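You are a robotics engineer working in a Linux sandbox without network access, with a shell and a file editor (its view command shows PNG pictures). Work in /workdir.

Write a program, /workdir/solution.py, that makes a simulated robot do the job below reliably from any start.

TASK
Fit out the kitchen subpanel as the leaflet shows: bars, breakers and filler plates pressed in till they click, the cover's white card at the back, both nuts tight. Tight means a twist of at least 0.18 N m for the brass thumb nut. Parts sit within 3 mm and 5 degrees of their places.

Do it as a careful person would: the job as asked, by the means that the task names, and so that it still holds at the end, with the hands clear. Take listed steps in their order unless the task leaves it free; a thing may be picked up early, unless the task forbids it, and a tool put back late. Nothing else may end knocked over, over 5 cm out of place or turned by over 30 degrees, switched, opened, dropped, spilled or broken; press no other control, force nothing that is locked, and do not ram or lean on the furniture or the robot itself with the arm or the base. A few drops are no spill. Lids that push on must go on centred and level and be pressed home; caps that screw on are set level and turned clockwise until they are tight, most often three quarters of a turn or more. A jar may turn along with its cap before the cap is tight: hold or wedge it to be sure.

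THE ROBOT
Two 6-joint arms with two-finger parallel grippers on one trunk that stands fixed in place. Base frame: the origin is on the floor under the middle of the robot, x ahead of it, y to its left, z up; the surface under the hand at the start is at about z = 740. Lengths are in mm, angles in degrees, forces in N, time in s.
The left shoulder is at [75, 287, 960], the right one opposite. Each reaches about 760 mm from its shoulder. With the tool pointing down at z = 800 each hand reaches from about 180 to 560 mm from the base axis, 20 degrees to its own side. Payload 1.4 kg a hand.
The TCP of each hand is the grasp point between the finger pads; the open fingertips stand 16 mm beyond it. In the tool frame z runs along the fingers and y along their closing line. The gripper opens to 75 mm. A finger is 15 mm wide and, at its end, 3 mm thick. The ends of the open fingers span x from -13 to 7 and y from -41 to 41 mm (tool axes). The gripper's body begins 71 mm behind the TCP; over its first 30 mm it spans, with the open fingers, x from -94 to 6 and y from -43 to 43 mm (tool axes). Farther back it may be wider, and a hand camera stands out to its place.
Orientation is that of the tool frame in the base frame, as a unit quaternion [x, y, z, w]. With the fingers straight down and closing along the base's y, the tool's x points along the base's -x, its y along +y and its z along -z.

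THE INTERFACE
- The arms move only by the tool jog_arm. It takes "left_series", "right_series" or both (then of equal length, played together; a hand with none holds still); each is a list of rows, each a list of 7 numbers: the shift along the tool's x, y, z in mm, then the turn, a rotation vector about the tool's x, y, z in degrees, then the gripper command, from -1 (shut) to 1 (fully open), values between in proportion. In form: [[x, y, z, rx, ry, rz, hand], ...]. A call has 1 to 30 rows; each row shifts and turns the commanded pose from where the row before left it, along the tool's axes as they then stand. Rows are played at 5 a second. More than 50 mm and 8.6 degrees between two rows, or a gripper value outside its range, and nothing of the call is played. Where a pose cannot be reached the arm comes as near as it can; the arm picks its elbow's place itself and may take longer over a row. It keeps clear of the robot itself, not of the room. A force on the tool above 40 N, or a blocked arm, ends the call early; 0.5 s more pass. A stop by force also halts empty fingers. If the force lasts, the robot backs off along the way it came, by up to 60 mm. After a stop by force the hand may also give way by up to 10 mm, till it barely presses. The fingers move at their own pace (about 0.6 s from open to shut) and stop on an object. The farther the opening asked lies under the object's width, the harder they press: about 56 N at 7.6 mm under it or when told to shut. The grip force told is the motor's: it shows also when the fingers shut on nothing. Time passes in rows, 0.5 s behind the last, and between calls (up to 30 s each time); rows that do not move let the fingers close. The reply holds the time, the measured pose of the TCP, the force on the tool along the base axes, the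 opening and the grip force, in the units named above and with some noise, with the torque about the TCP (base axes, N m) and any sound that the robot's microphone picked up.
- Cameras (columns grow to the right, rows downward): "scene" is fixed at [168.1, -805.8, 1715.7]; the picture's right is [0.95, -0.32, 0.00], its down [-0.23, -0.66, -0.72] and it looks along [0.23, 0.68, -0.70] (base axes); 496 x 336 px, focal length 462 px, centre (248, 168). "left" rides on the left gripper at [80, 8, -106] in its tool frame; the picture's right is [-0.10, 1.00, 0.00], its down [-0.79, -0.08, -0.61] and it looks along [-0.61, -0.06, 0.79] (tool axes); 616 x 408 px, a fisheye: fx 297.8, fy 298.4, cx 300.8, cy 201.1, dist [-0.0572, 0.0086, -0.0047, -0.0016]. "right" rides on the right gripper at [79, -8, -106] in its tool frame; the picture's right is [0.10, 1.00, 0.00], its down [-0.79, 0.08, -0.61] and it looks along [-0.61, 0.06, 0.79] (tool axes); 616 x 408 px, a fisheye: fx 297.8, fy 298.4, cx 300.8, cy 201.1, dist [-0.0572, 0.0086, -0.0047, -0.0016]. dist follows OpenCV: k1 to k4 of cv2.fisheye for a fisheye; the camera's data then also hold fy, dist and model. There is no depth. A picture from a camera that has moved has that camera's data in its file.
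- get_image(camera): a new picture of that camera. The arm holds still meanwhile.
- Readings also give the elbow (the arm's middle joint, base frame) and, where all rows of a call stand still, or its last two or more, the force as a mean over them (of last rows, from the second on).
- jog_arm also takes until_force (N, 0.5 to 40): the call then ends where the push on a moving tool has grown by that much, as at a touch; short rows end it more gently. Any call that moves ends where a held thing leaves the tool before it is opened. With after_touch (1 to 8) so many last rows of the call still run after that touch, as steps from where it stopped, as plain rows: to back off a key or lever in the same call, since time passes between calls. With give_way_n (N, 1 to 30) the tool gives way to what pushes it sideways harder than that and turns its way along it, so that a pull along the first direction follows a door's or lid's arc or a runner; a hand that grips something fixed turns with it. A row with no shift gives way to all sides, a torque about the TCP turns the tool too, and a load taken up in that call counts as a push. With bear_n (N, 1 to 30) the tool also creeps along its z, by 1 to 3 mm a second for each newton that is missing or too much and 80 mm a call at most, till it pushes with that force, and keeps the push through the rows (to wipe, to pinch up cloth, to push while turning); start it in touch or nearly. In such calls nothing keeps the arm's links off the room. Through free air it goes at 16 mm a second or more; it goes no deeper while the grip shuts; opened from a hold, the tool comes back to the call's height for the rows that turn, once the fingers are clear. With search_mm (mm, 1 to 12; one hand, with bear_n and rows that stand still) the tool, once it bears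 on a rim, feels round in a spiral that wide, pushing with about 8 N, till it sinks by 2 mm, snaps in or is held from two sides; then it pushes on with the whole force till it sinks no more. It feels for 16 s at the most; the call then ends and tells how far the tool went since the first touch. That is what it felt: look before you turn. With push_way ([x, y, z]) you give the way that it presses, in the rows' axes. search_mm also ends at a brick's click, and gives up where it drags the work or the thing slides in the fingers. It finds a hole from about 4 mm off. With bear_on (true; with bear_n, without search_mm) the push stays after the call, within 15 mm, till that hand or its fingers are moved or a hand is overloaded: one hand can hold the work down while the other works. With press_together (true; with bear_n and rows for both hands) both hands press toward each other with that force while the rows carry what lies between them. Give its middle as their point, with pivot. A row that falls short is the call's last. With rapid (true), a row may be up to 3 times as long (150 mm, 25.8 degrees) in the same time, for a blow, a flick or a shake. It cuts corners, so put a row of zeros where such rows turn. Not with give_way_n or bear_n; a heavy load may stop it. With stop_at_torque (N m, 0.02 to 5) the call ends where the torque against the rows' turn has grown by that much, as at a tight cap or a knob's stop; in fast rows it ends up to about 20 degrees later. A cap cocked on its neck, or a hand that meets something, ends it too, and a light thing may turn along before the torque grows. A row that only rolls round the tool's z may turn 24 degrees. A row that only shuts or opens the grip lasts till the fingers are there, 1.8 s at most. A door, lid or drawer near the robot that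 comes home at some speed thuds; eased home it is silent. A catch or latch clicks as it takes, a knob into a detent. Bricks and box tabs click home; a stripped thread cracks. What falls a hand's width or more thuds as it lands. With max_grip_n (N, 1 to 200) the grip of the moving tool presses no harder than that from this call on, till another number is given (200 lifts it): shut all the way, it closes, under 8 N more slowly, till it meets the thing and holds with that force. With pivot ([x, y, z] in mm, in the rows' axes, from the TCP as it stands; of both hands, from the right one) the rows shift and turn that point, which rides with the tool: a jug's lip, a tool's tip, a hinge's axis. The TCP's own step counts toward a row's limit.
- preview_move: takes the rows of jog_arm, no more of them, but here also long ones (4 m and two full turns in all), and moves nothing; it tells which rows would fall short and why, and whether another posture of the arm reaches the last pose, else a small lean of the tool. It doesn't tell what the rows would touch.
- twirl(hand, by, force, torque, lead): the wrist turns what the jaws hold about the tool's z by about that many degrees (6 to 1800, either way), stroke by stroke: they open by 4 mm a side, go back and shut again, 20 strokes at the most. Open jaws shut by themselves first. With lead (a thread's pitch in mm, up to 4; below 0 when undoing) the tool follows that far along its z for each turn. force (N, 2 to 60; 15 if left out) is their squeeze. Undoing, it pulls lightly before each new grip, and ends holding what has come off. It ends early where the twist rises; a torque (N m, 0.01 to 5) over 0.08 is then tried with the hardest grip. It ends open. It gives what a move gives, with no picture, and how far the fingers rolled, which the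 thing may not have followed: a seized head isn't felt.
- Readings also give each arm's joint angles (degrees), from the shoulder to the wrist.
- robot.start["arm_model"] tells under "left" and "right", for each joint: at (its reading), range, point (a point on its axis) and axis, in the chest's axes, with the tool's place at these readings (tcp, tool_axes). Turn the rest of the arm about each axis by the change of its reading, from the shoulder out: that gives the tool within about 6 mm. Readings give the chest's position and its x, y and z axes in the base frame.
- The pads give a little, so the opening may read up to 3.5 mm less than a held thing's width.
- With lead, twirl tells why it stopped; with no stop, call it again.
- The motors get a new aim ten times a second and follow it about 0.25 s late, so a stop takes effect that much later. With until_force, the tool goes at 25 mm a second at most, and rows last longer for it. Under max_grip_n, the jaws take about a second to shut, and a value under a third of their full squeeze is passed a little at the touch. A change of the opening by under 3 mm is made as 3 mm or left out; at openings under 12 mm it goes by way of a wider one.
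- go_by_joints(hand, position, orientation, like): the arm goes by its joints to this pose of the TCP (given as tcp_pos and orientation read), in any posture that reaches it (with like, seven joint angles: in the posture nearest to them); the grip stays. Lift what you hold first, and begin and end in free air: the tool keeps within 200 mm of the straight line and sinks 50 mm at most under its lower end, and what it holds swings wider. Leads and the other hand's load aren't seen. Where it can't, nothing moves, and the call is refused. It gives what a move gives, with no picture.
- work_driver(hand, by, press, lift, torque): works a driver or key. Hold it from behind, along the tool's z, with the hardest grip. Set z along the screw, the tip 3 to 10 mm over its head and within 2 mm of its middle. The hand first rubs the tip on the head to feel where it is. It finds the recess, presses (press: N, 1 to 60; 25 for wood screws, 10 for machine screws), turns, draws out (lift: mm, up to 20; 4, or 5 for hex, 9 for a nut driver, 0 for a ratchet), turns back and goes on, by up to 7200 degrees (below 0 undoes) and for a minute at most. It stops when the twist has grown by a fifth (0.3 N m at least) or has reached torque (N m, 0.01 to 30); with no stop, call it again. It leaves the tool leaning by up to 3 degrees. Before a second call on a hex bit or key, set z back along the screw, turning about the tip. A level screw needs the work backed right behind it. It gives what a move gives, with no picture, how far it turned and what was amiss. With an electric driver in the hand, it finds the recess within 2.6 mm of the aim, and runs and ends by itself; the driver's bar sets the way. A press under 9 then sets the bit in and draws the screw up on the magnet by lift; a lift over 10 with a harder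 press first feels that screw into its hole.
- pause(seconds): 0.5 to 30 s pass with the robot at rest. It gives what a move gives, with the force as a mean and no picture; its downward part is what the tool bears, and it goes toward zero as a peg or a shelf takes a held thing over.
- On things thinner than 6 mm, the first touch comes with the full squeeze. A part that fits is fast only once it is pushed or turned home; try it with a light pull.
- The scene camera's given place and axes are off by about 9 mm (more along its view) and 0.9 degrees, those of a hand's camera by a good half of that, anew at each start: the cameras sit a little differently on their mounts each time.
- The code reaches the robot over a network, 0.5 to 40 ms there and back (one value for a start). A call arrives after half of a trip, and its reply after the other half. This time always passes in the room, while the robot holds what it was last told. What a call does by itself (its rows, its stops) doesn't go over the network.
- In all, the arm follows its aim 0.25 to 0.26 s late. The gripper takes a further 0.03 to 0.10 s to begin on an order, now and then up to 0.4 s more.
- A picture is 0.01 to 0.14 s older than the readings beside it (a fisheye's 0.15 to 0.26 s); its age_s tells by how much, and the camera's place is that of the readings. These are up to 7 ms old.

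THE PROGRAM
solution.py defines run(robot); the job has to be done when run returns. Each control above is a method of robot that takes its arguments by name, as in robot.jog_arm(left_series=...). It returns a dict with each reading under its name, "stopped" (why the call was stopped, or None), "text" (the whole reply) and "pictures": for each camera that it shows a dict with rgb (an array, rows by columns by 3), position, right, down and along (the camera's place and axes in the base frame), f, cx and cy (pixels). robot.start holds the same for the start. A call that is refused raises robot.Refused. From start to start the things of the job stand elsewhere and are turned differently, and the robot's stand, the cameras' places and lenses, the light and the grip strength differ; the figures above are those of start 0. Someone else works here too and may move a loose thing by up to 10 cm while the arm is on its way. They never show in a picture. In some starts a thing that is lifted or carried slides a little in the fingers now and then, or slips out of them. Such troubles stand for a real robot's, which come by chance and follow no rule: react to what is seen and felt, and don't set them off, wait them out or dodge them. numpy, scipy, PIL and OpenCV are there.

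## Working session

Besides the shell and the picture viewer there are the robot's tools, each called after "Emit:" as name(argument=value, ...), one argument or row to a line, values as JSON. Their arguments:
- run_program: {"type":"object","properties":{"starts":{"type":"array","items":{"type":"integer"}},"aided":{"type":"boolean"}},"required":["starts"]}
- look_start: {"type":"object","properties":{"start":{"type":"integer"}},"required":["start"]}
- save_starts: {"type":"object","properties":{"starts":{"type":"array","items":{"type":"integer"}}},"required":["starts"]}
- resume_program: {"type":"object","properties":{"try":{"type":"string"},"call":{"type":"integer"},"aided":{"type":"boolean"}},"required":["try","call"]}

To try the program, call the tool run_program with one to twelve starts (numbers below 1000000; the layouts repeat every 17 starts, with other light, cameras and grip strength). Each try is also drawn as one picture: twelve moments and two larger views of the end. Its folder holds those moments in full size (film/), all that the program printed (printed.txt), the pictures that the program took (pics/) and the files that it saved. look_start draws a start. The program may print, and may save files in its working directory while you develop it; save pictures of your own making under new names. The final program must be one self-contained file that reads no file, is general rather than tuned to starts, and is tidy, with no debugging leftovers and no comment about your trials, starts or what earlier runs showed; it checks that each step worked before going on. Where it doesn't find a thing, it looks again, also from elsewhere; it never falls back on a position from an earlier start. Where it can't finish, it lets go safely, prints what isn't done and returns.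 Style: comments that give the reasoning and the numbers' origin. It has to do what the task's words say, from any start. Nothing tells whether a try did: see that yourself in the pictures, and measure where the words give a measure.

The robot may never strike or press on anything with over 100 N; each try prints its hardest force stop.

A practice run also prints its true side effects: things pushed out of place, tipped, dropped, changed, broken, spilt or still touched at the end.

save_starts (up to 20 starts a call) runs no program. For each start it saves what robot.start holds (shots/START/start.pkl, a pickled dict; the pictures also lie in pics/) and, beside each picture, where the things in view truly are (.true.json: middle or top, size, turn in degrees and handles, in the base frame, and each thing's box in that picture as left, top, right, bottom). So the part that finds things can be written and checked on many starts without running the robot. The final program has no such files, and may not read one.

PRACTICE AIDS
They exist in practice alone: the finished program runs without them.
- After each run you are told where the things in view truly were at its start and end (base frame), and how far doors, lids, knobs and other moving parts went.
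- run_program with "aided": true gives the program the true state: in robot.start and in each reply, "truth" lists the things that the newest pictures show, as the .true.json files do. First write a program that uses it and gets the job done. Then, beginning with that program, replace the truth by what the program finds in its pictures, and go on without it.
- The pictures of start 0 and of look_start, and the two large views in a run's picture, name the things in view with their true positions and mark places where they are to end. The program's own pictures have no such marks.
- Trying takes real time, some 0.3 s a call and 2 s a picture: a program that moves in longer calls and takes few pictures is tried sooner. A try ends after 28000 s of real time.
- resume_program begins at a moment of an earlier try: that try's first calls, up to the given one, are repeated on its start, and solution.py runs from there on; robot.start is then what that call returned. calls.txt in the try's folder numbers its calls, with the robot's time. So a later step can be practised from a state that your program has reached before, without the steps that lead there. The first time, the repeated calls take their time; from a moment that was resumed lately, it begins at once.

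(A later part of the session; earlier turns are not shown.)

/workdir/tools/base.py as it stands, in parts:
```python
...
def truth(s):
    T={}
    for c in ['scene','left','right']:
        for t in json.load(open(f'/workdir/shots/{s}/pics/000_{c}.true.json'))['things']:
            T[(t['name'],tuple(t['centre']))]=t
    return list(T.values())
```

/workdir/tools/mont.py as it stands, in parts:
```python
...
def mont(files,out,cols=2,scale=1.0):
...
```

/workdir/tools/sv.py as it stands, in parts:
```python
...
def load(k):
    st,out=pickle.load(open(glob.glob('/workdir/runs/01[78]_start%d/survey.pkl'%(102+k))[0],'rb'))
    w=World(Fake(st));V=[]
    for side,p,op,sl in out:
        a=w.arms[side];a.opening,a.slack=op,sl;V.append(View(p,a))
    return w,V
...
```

```bash
cd /workdir; cat tools/sv.py tools/t9.py tools/x3.py tools/x4.py tools/x5.py tools/x6.py tools/mk.sh tools/mkx.sh tools/mont.py; ls runs shots start0 start0/pics
```

```text
import glob,pickle,os,sys
os.system('/workdir/tools/mk.sh');exec(open('/workdir/tools/sol.py').read());exec(open('/workdir/tools/dev.py').read())
log=print
from base import truth
class Fake:
    def __init__(s,st): s.start=st
def load(k):
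    st,out=pickle.load(open(glob.glob('/workdir/runs/01[78]_start%d/survey.pkl'%(102+k))[0],'rb'))
    w=World(Fake(st));V=[]
    for side,p,op,sl in out:
        a=w.arms[side];a.opening,a.slack=op,sl;V.append(View(p,a))
    return w,V
def ortho(v,z=740,x0=100,x1=1100,y0=-700,y1=1100,s=2.5):
    xs,ys=np.meshgrid(np.arange(x1,x0,-s),np.arange(y1,y0,-s),indexing='ij');P=np.stack([xs,ys,xs*0+z],-1).reshape(-1,3)
    c=carry(inverse(v.pose),P);px=v.project(c);ok=v.clear[v.cells(px)]
    return v.image[v.cells(px)].reshape(*xs.shape,3),(ok/np.linalg.norm(c,axis=1)).reshape(xs.shape)
exec(open('sv.py').read())
import fit0,json
def cal(k):
    w,V=load(k);d=json.load(open('/workdir/v/dim.json'));d.update(floor=2,H=55.5,plz=8.5,railz=14.5,busz=9.3,stabz=17.7,pinz=9.7,cz=9)
    tr=[t for t in truth(k)];init_truth(w,tr);th=fit0.truth_things(tr,d)
    st,out=pickle.load(open(glob.glob('/workdir/runs/01[78]_start%d/survey.pkl'%(102+k))[0],'rb'))
    for side,a in w.arms.items(): a.find_mount([v for v in V if v.arm is a][:3])
    for (side,p,op,sl),v in zip(out,V):
        a=v.arm;a.read=v.read;a.pass_through(joint_angles(a.base,v.read));a.slack=sl
        if v in V[:2]:
            mask=fit0.hand_mask(side,16);C=fit0.coarse(p,fit0.campose(p),th,mask);C,q,n=fit0.fitcam(p,C,th,mask);o=v.pose[:3,3]
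            w.belief.measure(a.twist_rows(o),step_of(C@inverse(v.pose),o),np.array([3,3,3,.01,.01,.01]))
        w.take_in(v);v.P=v.pose
    return w,V
def top(v,T,z,xs,ys):
    a,b=np.meshgrid(xs,ys,indexing='ij');P=carry(T,np.stack([a,b,a*0+z],-1).reshape(-1,3));px=v.project(carry(inverse(v.P),P)).reshape(*a.shape,2).astype(np.float32)
    return cv2.remap(v.image,px,None,cv2.INTER_CUBIC)
if __name__=='__main__':
    w,V=cal(14);ims=[]
    for i in (3,5,9,8):
        im=np.ascontiguousarray(np.clip(top(V[i],w.carrier.pose,17,np.arange(170,-170,-.5),np.arange(170,-170,-.5)),0,255)[...,::-1].astype(np.uint8))
        for x in range(-150,151,50):
            im[(170-x)*2,::8]=(0,0,255);im[::8,(170-x)*2]=(0,0,255);cv2.putText(im,str(x),(0,(170-x)*2),0,.4,(0,0,255));cv2.putText(im,str(x),((170-x)*2,10),0,.4,(0,0,255))
        ims.append(im)
    cv2.imwrite('../v/a.png',np.vstack([np.hstack(ims[:2]),np.hstack(ims[2:])]))
    for k in (0,1,3,8,10,14):
        w,V=cal(k)
        for side,a in w.arms.items():
            F=[[],[]]
            for v in V:
                if v.arm is not a: continue
                for j,(xs,ys,z) in enumerate([(np.arange(-145,145,4.),np.arange(-115,115,4.),9),(np.arange(-145,145,4.),np.arange(-240,-150,4.),0)]):
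                    f=colour_features(top(v,w.carrier.pose,z,xs,ys).clip(0)).reshape(-1,3)-a.bench_colour;F[j].append(f[(np.abs(f)<(.12,.2,.6)).all(1)])
            print(k,side,*[(np.percentile(np.vstack(f),[25,50,75],0).T*100).round().astype(int).tolist() for f in F])
def pick(w,a,th,G,op,close=0):
    T=lambda h:shift(z=h)@th.pose@G
    a.grip=op/37.5-1;go(a,reach(a,T(110)));w.look(a);a.line(T(25));w.look(a);a.line(T(3));a.line(T(0));log('at grasp',s6(inverse(T(0))@a.pose),a.force,said(a))
    a.set_opening(close);log('gripped',a.opening,a.reply[a.side+'_grip_force'])
    th.hand_over(a,spread(1.5,2.5));a.line(shift(z=30)@a.pose);a.line(reach(a,shift(z=75)@a.pose));see(w,a,'held',1);log('in hand',s6(G@th.local))
def bear(a,f,n=6,**k):
    a.play([a.read]*n,bear_n=f,push_way=(a.pose[:3,:3].T@[0,0,-1]).tolist(),**k)
def run(robot):
    S0=int(os.getcwd().split('start')[-1]);w=World(robot);bootstrap(w,robot);a,R=w.arms['left'],w.arms['right'];E=w.enclosure
    go(R,hover(R,(300,-350,950),0))
    for p,yaw,pit in (((400,250,930),0,0),((380,100,900),-60,10),((420,300,880),60,0),((450,150,900),-20,25)):
        go(a,hover(a,p,yaw,pit));w.look(a)
    near=lambda x,y:min(w.found(),key=lambda t:np.hypot(*(t.middle[:2]-(x,y))))
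    bar=S0!=10;th=near(530,32) if bar else near(455,83);S=shift(0,66,2) if bar else shift(-2.5*19,0,8.5)
    Gs=[shift(z=(12 if bar else 45)+16)@turn(Z,k)@DOWN@turn(Y,t) for k in (0,180) for t in (0,10,-10,20,-20,30,-30)]
    G=max(Gs,key=lambda G:min(room(a,th.pose@G),room(a,E.pose@S@G),6)+G[2,2]*-10);log('room',room(a,th.pose@G),room(a,E.pose@S@G),G[:3,2])
    pick(w,a,th,G,30 if bar else 60)
    T=lambda h,off=(0,0):E.pose@shift(*off,h)@S@inverse(th.local)
    rel=lambda:s6(inverse(E.pose@S)@th.pose)
    go(a,reach(a,T(105)));w.look(a);a.line(T(35));see(w,a,'35',1);rng=np.random.default_rng(0)
    for k in range(26):
        off=rng.uniform(-2,2,2)*(.7 if bar else 1)
        a.line(T(13,off));w.look(a);r0=rel();bear(a,5,8);w.look(a);r1=rel();f1=a.force;s1=said(a)
        if k<2: see(w,a,'in',1)
        bear(a,1,6);log(k,off,r0[:3],'->',r1,f1,s1,'| unl',a.force,rel()[:3])
        a.line(T(14,rel()[:2]));
    for k in range(6):
        a.line(T(13));w.look(a);bear(a,5,8);w.look(a);log('try',rel());bear(a,26,9);s=said(a);w.look(a);log(' press',rel(),a.force,s);bear(a,1,10);log(' unl',rel(),a.force)
        if 'snap' in s: break
        a.line(T(14,rel()[:2]))
    p=a.pose;a.set_opening(a.opening+12);log('moved at opening',s6(inverse(p)@a.pose));th.hand_over(E,spread(1,1));a.line(shift(z=60)@a.pose);see(w,a,'end',1);log(rel())
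def pick(w,a,th,G,op,close=0,up=105):
    T=lambda h:shift(z=h)@th.pose@G
    a.grip=op/37.5-1;go(a,reach(a,T(110)));w.look(a);a.line(reach(a,T(35)));w.look(a);a.line(T(3));a.line(T(0));log('at grasp',s6(inverse(T(0))@a.pose),a.force,said(a))
    a.set_opening(close);log('gripped',a.opening,a.reply[a.side+'_grip_force'])
    th.hand_over(a,spread(1.5,2.5))
def bear(a,f,n=6,**k):
    a.play([a.read]*n,bear_n=f,push_way=(a.pose[:3,:3].T@[0,0,-1]).tolist(),**k)
def best(a,th,Gs,S):
    G=max(Gs,key=lambda G:min(room(a,th.pose@G),room(a,S@G),6)+G[2,2]*-10);log('room',room(a,th.pose@G),room(a,S@G),G[:3,:3]);return G
def run(robot):
    robot=Counted(robot);S0=int(os.getcwd().split('start')[-1]);w=World(robot);bootstrap(w,robot);a,R=w.arms['left'],w.arms['right'];E=w.enclosure;C=w.cover
    go(R,hover(R,(300,-350,950),0))
    for p,yaw,pit in (((400,250,930),0,0),((380,100,900),-60,10),((420,300,880),60,0),((420,500,900),40,15)):
        go(a,hover(a,p,yaw,pit));w.look(a)
    near=lambda x,y:min(w.found(),key=lambda t:np.hypot(*(t.middle[:2]-(x,y))))
    S=shift(z=RIM)
    Gs=[shift(-120,0,20)@turn(Z,k+(90 if S0==10 else 0))@DOWN@turn(Y,t) for k in (0,180) for t in (0,10,-10,20,-20)]
    G=best(a,C,Gs,E.pose@S)
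    pick(w,a,C,G,45)
    p0=a.pose
    for h in (10,20,35,60,100):
        a.line(reach(a,shift(z=h)@p0),10);w.belief.loosen(C,spread(2,2));see(w,a,'lift%d'%h,1);log(h,'in hand',s6(G@C.local),'z',C.middle,C.pose[:3,2]*57.3,a.force,a.reply['left_torque'],a.opening,said(a))
    T=lambda h,off=(0,0):E.pose@shift(*off,h)@S@inverse(C.local)
    rel=lambda:s6(inverse(E.pose@S)@C.pose)
    go(a,reach(a,T(55)));w.belief.loosen(C,spread(1,1));see(w,a,'over',1);log(rel(),s6(G@C.local));a.line(T(25));see(w,a,'over',1);log(rel())
    for k in range(5):
        a.line(T(20));w.look(a);a.line(T(19));w.look(a);log('try',rel());bear(a,6,10);w.belief.loosen(C,spread(1,1));see(w,a,'in',1);log(' bear',rel(),a.force,said(a));bear(a,1,6)
        if rel()[2]<3: break
        a.line(T(25,rel()[:2]))
    p=a.pose;a.set_opening(a.opening+16);log('moved at opening',s6(inverse(p)@a.pose));C.hand_over(E,spread(1,1));a.line(shift(z=60)@a.pose);see(w,a,'end',1);log(rel())
    # nut
    N=near(613,112);S=shift(*-STUD,RIM+2.5)
    Gs=[shift(z=17+abs(t)/10)@turn(Z,k)@DOWN@turn(Y,t) for k in range(0,360,15) for t in (0,10,-10,20,-20,30,-30,35,-35)]
    G=max(Gs,key=lambda G:min(room(a,N.pose@G),6)+G[2,2]*-10);log(room(a,N.pose@G),G)
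    pick(w,a,N,G,45);a.line(shift(z=25)@a.pose);a.line(reach(a,shift(-40,20,90)@a.pose));see(w,a,'nut',1);log('in hand',s6(G@N.local))
    S=max((S@turn(Z,k) for k in range(0,360,15)),key=lambda S:room(a,E.pose@S@inverse(N.local)))
    T=lambda h,off=(0,0):E.pose@shift(*off,h)@S@inverse(N.local)
    rel=lambda:s6(inverse(E.pose@S)@N.pose)
    go(a,reach(a,T(60)));w.look(a);a.line(T(25));see(w,a,'nut',1);a.line(T(17));w.look(a);a.line(T(17));w.look(a);log('try',rel());bear(a,4,8);see(w,a,'nutin',1);log(' bear',rel(),a.force,said(a));bear(a,1,6)
    a.set_opening(a.opening+16);N.hand_over(E,spread(1,1));a.line(shift(z=40)@a.pose);see(w,a,'nutoff',1);log(rel())
    G=max((shift(z=20)@turn(Z,k)@DOWN for k in range(0,360,15)),key=lambda G:room(a,N.pose@G))
    go(a,shift(z=30)@N.pose@G);w.look(a);a.line(shift(z=3)@N.pose@G);w.look(a);a.line(N.pose@G);see(w,a,'nutgrip',1)
    checkpoint(w,'nut')
def run(robot):
    import glob
    robot=Counted(robot);w=restore(glob.glob('/workdir/runs/013_start10/ck*')[0],robot);a=w.arms['left'];E=w.enclosure
    N=min((t for t in w.found() if t.name=='nut'),key=lambda t:-t.middle[2])
    P=lambda k:E.pose@shift(*-STUD,RIM+2.5+20)@turn(Z,k)@DOWN
    k0=420;a.line(shift(z=25)@a.pose);go(a,shift(z=25)@P(k0));w.look(a);a.line(P(k0));w.look(a);a.line(P(k0))
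    def arc(ks,**k):
        path=[a.reading_for(P(x)) for x in ks];path=a.between(a.read,path[0])[:-1]+path+path[-1:]*2;return a.play(path,**k)
    for s in range(14):
        a.grip=-1;a.play([a.read]);t=a.reply['t']
        ok=arc(k0-np.arange(1,27)*7.8,stop_at_torque=.3);log(s,' roll',a.angles[5].round(1),a.force,'%.2f'%a.reply['left_torque'][2],a.opening,s6(inverse(P(k0-26*7.8))@a.pose),said(a))
        if not ok or abs(a.reply['left_torque'][2])>.2: break
        a.grip=0;a.play([a.read]);arc(k0-np.arange(25,-1,-1)*7.8);log('  back',s6(inverse(P(k0))@a.pose),said(a))
    checkpoint(w,'tight');see(w,a,'t',1)
    a.grip=0;a.play([a.read]);a.line(shift(z=25)@a.pose);go(a,shift(z=25)@P(k0));see(w,a,'t',1);a.line(P(k0));a.grip=-1;a.play([a.read]*3)
    for k in range(1,14):
        arc([k0-4*k]);log(' more',a.angles[5].round(1),a.force,'%.2f'%a.reply['left_torque'][2],a.opening,s6(inverse(P(k0-4*k))@a.pose),said(a))
    a.grip=0;a.play([a.read]);a.line(shift(z=25)@a.pose);see(w,a,'end',1)
SURVEY={'left':[(-45,330,0,5),(-35,370,80,20),(-10,300,0,5),(-15,370,-80,20),(25,370,80,20),(35,330,0,5)],
        'right':[(45,330,0,5),(35,370,-80,20),(20,370,80,20),(15,300,0,5),(-5,340,-60,15),(-10,330,0,5)]}
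def run(robot):
    w=World(robot);out=[]
    for side,a in w.arms.items():
        out.append((side,dict(robot.start['pictures'][side]),a.opening,a.slack.copy()))
    for side,a in w.arms.items():
        for h,r,roll,lean in SURVEY[side]:
            T=a.base@turn(Z,h)@shift(r,0,0)@turn(Z,roll)@turn(Y,lean)@DOWN;go(a,T)
            rep=robot.get_image(camera=side);out.append((side,dict(rep['pictures'][side]),a.opening,a.slack.copy()))
    st={k:v for k,v in robot.start.items() if k!='pictures'}
    pickle.dump((st,out),open('survey.pkl','wb'))
#!/bin/bash
# concatenates the source modules into tools/sol.py
cat /workdir/src/[0-9]*.py > /workdir/tools/sol.py
#!/bin/bash
/workdir/tools/mk.sh; cat /workdir/tools/sol.py /workdir/tools/dev.py "$@" > /workdir/solution.py
import sys,cv2,numpy as np
def mont(files,out,cols=2,scale=1.0):
    ims=[cv2.imread(f) if isinstance(f,str) else f for f in files]
    ims=[cv2.resize(i,None,fx=scale,fy=scale,interpolation=cv2.INTER_CUBIC) for i in ims]
    h=max(i.shape[0] for i in ims);w=max(i.shape[1] for i in ims)
    rows=(len(ims)+cols-1)//cols
    M=np.zeros((rows*h,cols*w,3),np.uint8)
    for k,i in enumerate(ims):
        r,c=divmod(k,cols);M[r*h:r*h+i.shape[0],c*w:c*w+i.shape[1]]=i
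    cv2.imwrite(out,M)
if __name__=='__main__':
    mont(sys.argv[4:],sys.argv[1],int(sys.argv[2]),float(sys.argv[3]))
runs:
002_start6
003_start8
004_start9
005_start2
005_start5
006_start5
007_start10
008_start10
009_start10
009_start27
010_start10
010_start27
011_start10
011_start27
012_start10
013_start10
014_start10
015_start10
016_start10
017_start102
017_start103
017_start104
017_start105
017_start106
017_start107
017_start108
017_start109
017_start110
018_start111
018_start112
018_start113
018_start114
018_start115
018_start116
018_start117
018_start118
019_start112
020_start103
020_start107

shots:
0
1
10
11
12
13
14
15
16
2
3
4
5
6
7
8
9

start0:
pics

start0/pics:
000_left.json
000_left.png
000_right.json
000_right.png
000_scene.json
000_scene.png
```

```bash
cd /workdir/tools; cat > t10.py <<'E'
exec(open('sv.py').read())
from mont import mont
w,V=load(int(sys.argv[1]))
mont([np.clip(v.image[...,::-1],0,255).astype(np.uint8) for v in V[:12]],'../v/a.png',3,1.0)
for t in truth(int(sys.argv[1])): print(t)
E
python t10.py 3
```

```text
{'name': 'subpanel enclosure', 'centre': [484.0, 159.0, 775.0], 'size': [270.0, 210.0, 71.0], 'yaw': -163.0, 'tilt': 0, 'foot_top_z': [740.0, 811.0], 'box': [429, 98, 569, 279]}
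{'name': 'subpanel cover', 'centre': [493.0, 462.0, 753.0], 'size': [278.0, 218.0, 26.0], 'yaw': 94.0, 'tilt': 0, 'foot_top_z': [740.0, 766.0], 'box': [530, 161, 602, 245]}
{'name': 'black double breaker', 'centre': [395.0, -127.0, 782.0], 'size': [37.0, 76.0, 67.0], 'yaw': -90.0, 'tilt': 0, 'foot_top_z': [749.0, 816.0], 'box': [331, 82, 391, 163]}
{'name': 'red single breaker', 'centre': [484.0, -42.0, 749.0], 'size': [18.0, 76.0, 67.0], 'yaw': -54.0, 'tilt': 90, 'foot_top_z': [740.0, 758.0], 'box': [364, 161, 425, 211]}
{'name': 'red single breaker', 'centre': [395.0, -250.0, 782.0], 'size': [18.0, 76.0, 67.0], 'yaw': -90.0, 'tilt': 0, 'foot_top_z': [749.0, 816.0], 'box': [229, 70, 257, 152]}
{'name': 'yellow single breaker', 'centre': [505.0, -223.0, 782.0], 'size': [18.0, 76.0, 67.0], 'yaw': -90.0, 'tilt': 0, 'foot_top_z': [749.0, 816.0], 'box': [252, 159, 273, 229]}
{'name': 'blue single breaker', 'centre': [395.0, -195.0, 782.0], 'size': [18.0, 76.0, 67.0], 'yaw': -90.0, 'tilt': 0, 'foot_top_z': [749.0, 816.0], 'box': [283, 75, 312, 155]}
{'name': 'green single breaker', 'centre': [505.0, -170.0, 782.0], 'size': [18.0, 76.0, 67.0], 'yaw': -90.0, 'tilt': 0, 'foot_top_z': [749.0, 816.0], 'box': [294, 163, 318, 232]}
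{'name': 'blue single breaker', 'centre': [395.0, -305.0, 782.0], 'size': [18.0, 76.0, 67.0], 'yaw': -90.0, 'tilt': 0, 'foot_top_z': [749.0, 816.0], 'box': [172, 67, 213, 150]}
{'name': 'white neutral bar', 'centre': [580.0, -168.0, 761.0], 'size': [126.0, 16.0, 24.0], 'yaw': -90.0, 'tilt': 0, 'foot_top_z': [749.0, 773.0], 'box': [254, 223, 341, 245]}
{'name': 'green ground bar', 'centre': [676.0, -286.0, 748.0], 'size': [94.0, 16.0, 24.0], 'yaw': -62.0, 'tilt': 90, 'foot_top_z': [740.0, 756.0], 'box': [214, 252, 249, 276]}
{'name': 'white filler plate', 'centre': [497.0, -270.0, 756.0], 'size': [18.0, 49.0, 15.0], 'yaw': -90.0, 'tilt': 0, 'foot_top_z': [749.0, 764.0], 'box': [218, 161, 235, 198]}
{'name': 'white filler plate', 'centre': [497.0, -320.0, 756.0], 'size': [18.0, 49.0, 15.0], 'yaw': -90.0, 'tilt': 0, 'foot_top_z': [749.0, 764.0], 'box': [180, 160, 199, 196]}
{'name': 'brass thumb nut', 'centre': [600.0, -285.0, 757.0], 'size': [26.0, 26.0, 16.0], 'yaw': 58.0, 'tilt': 0, 'foot_top_z': [749.0, 765.0], 'box': [218, 228, 228, 246]}
{'name': 'brass thumb nut', 'centre': [623.0, -80.0, 752.0], 'size': [26.0, 26.0, 16.0], 'yaw': -91.0, 'tilt': 53, 'foot_top_z': [736.0, 767.0], 'box': [340, 245, 357, 261]}
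{'name': 'breaker carrier', 'centre': [490.0, -215.0, 748.0], 'size': [250.0, 310.0, 17.0], 'yaw': -90.0, 'tilt': 0, 'foot_top_z': [740.0, 757.0], 'box': [160, 46, 400, 257]}
```

View /workdir/v/a.png

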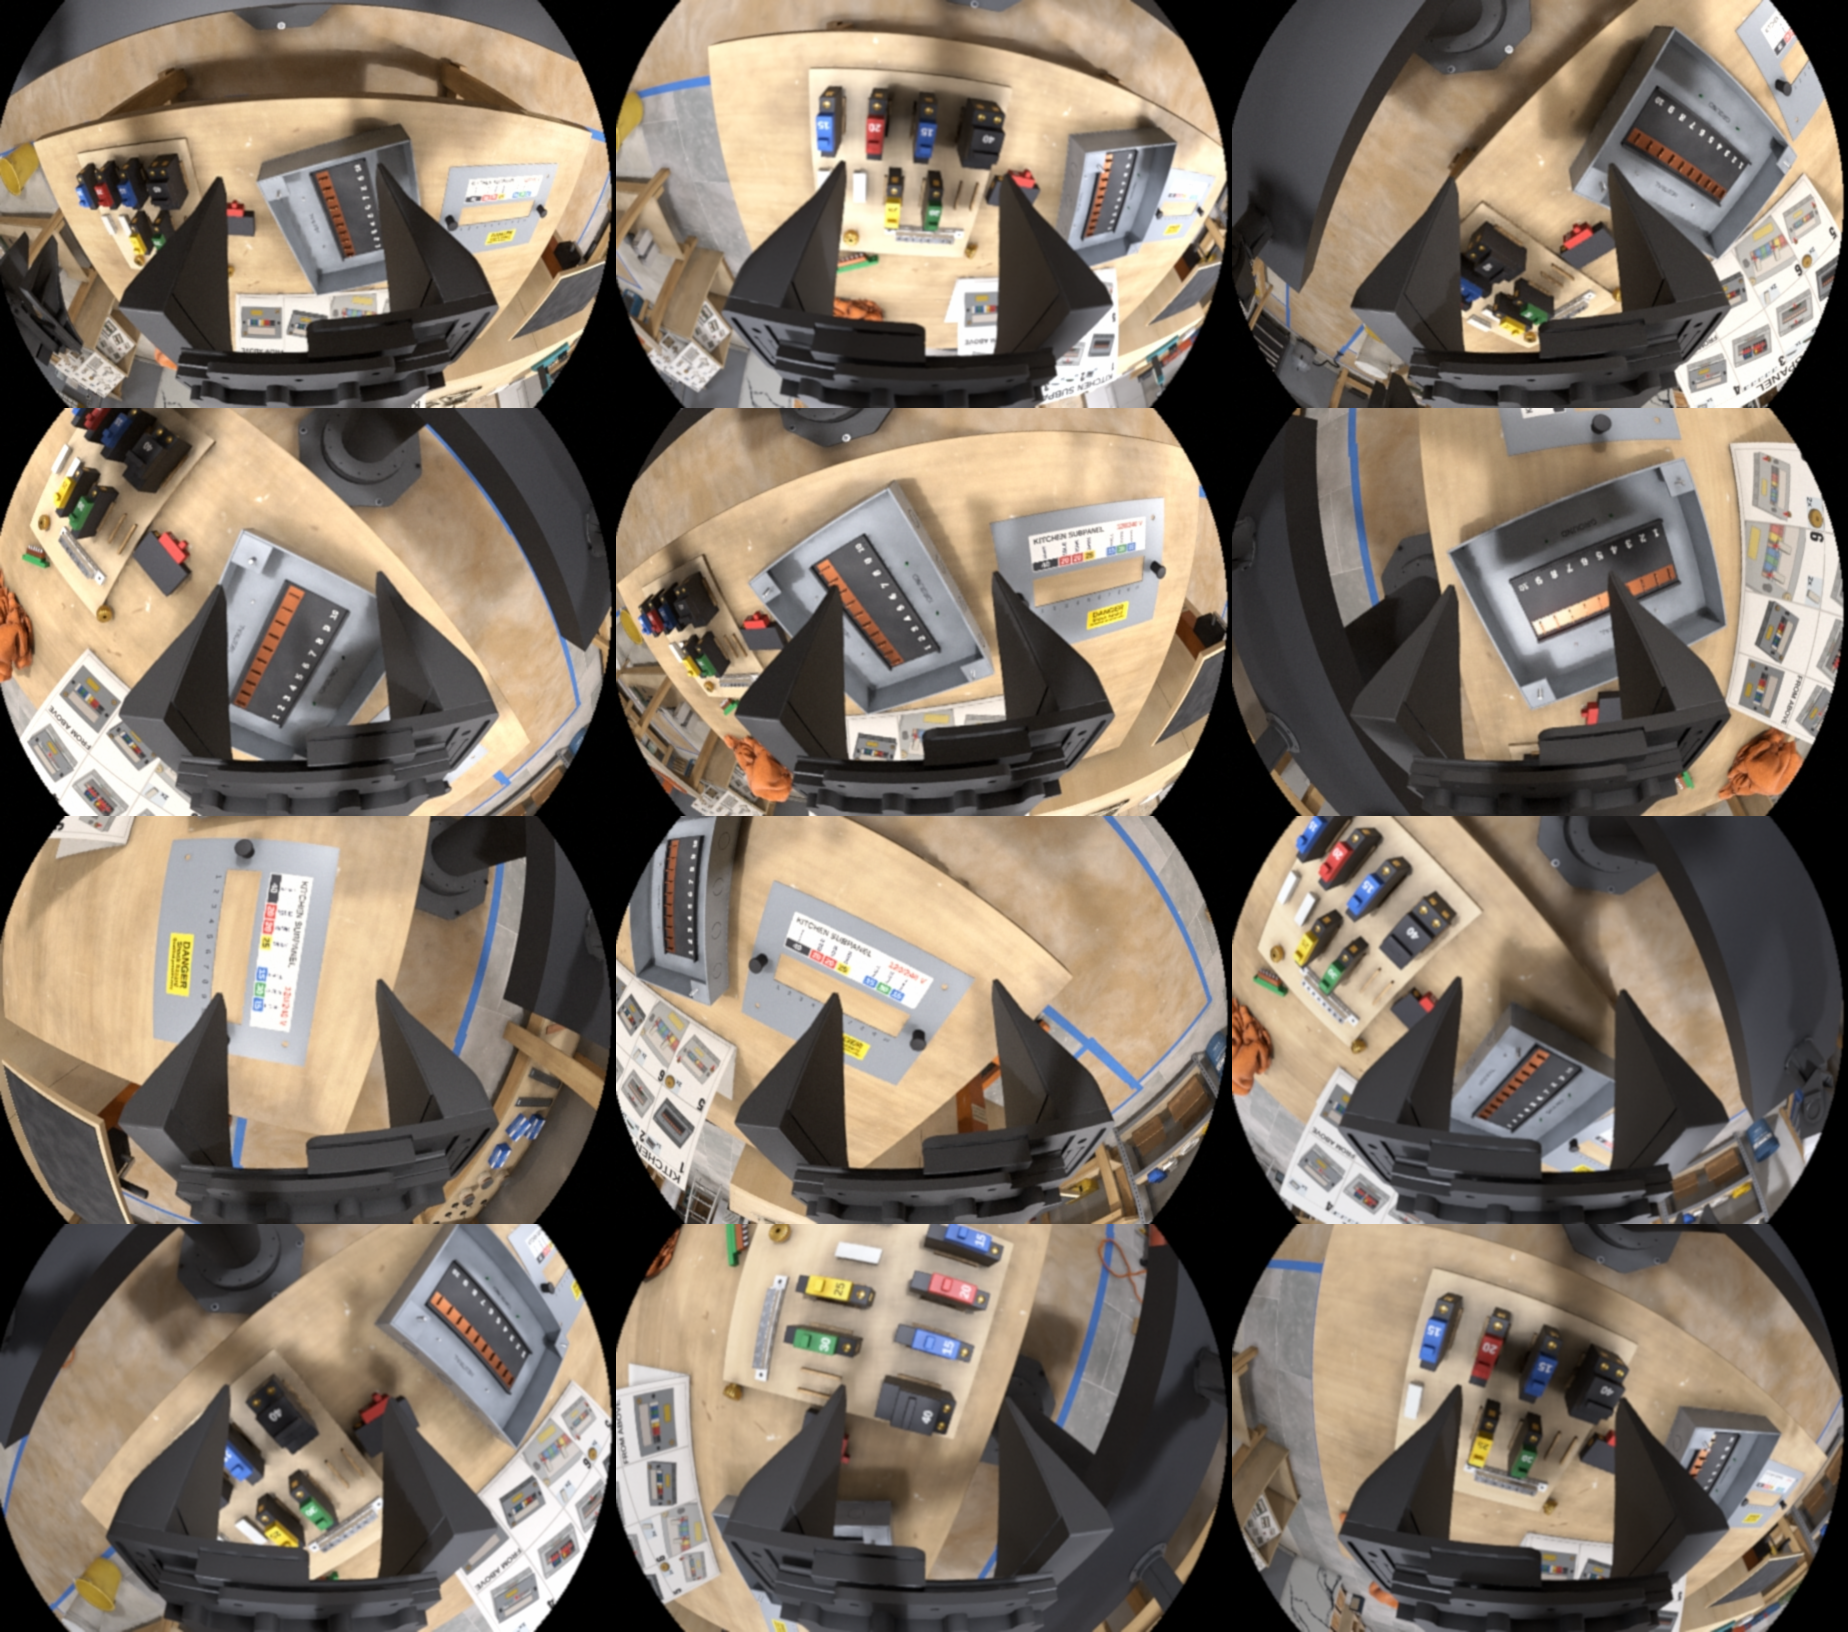

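View /workdir/start0/pics/000_scene.png

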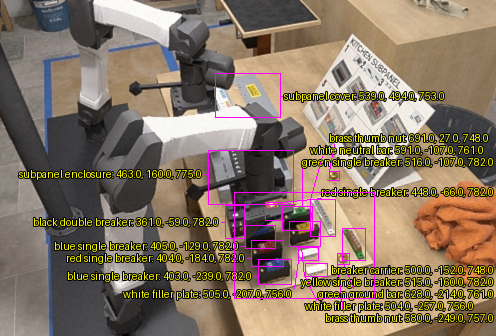

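```bash
cd /workdir; python - <<'E'
import glob,json
for k in range(17):
    for f in glob.glob('shots/%d/**/*.true.json'%k,recursive=True):
        d=json.load(open(f));d=d if isinstance(d,list) else d.get('things',d)
        for t in d:
            if 'leaf' in t['name']: print(k,f[-20:],t)
E
cat tools/leaf.py; sed -n 1,66p tools/base.py | grep -n "def " 
```

```text
import sys;sys.path.insert(0,'/workdir/tools')
from base import *
from mont import mont
import glob
fs=sorted(glob.glob('/workdir/runs/004_start9/pics/0*_left.png'))[1:]
ims=[cv2.imread(f)[:260,110:500][::-1,::-1] for f in fs[:8]]
mont(ims[:4],'/workdir/v/a.png',2,2.2);mont(ims[4:],'/workdir/v/b.png',2,2.2)
3:def rx(a):
5:def ry(a):
7:def rz(a):
9:def pose(R=None,p=(0,0,0)):
13:def inv(T): return pose(T[:3,:3].T,-T[:3,:3].T@T[:3,3])
15:def down(p,yaw=0,pitch=0): return pose(rz(yaw)@ry(-pitch)@DOWN,p)
17:def ik(side,T):
33:def margin(side,T):
37:def tool(r,side): return pose(Rot.from_quat(r[side+'_orientation']).as_matrix(),r[side+'_tcp_pos'])
38:def campose(p): return pose(Rot.from_matrix(np.array([p['right'],p['down'],p['along']]).T).as_matrix(),p['position'])
39:def project(p,Pc):
46:def rays(p,uv):
55:def app(T,P): return np.asarray(P,float)@T[:3,:3].T+T[:3,3]
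56:def onplane(p,uv,z,C=None):
60:def start(s): return pickle.load(open(f'/workdir/shots/{s}/start.pkl','rb'))
61:def truth(s):
```

```bash
cd /workdir; python tools/mont.py v/a.png 4 0.9 $(for k in 1 2 3 4 5 7 8 9 10 12 13 14; do ls shots/$k/pics/*scene.png; done)
```

```text
(no output)
```

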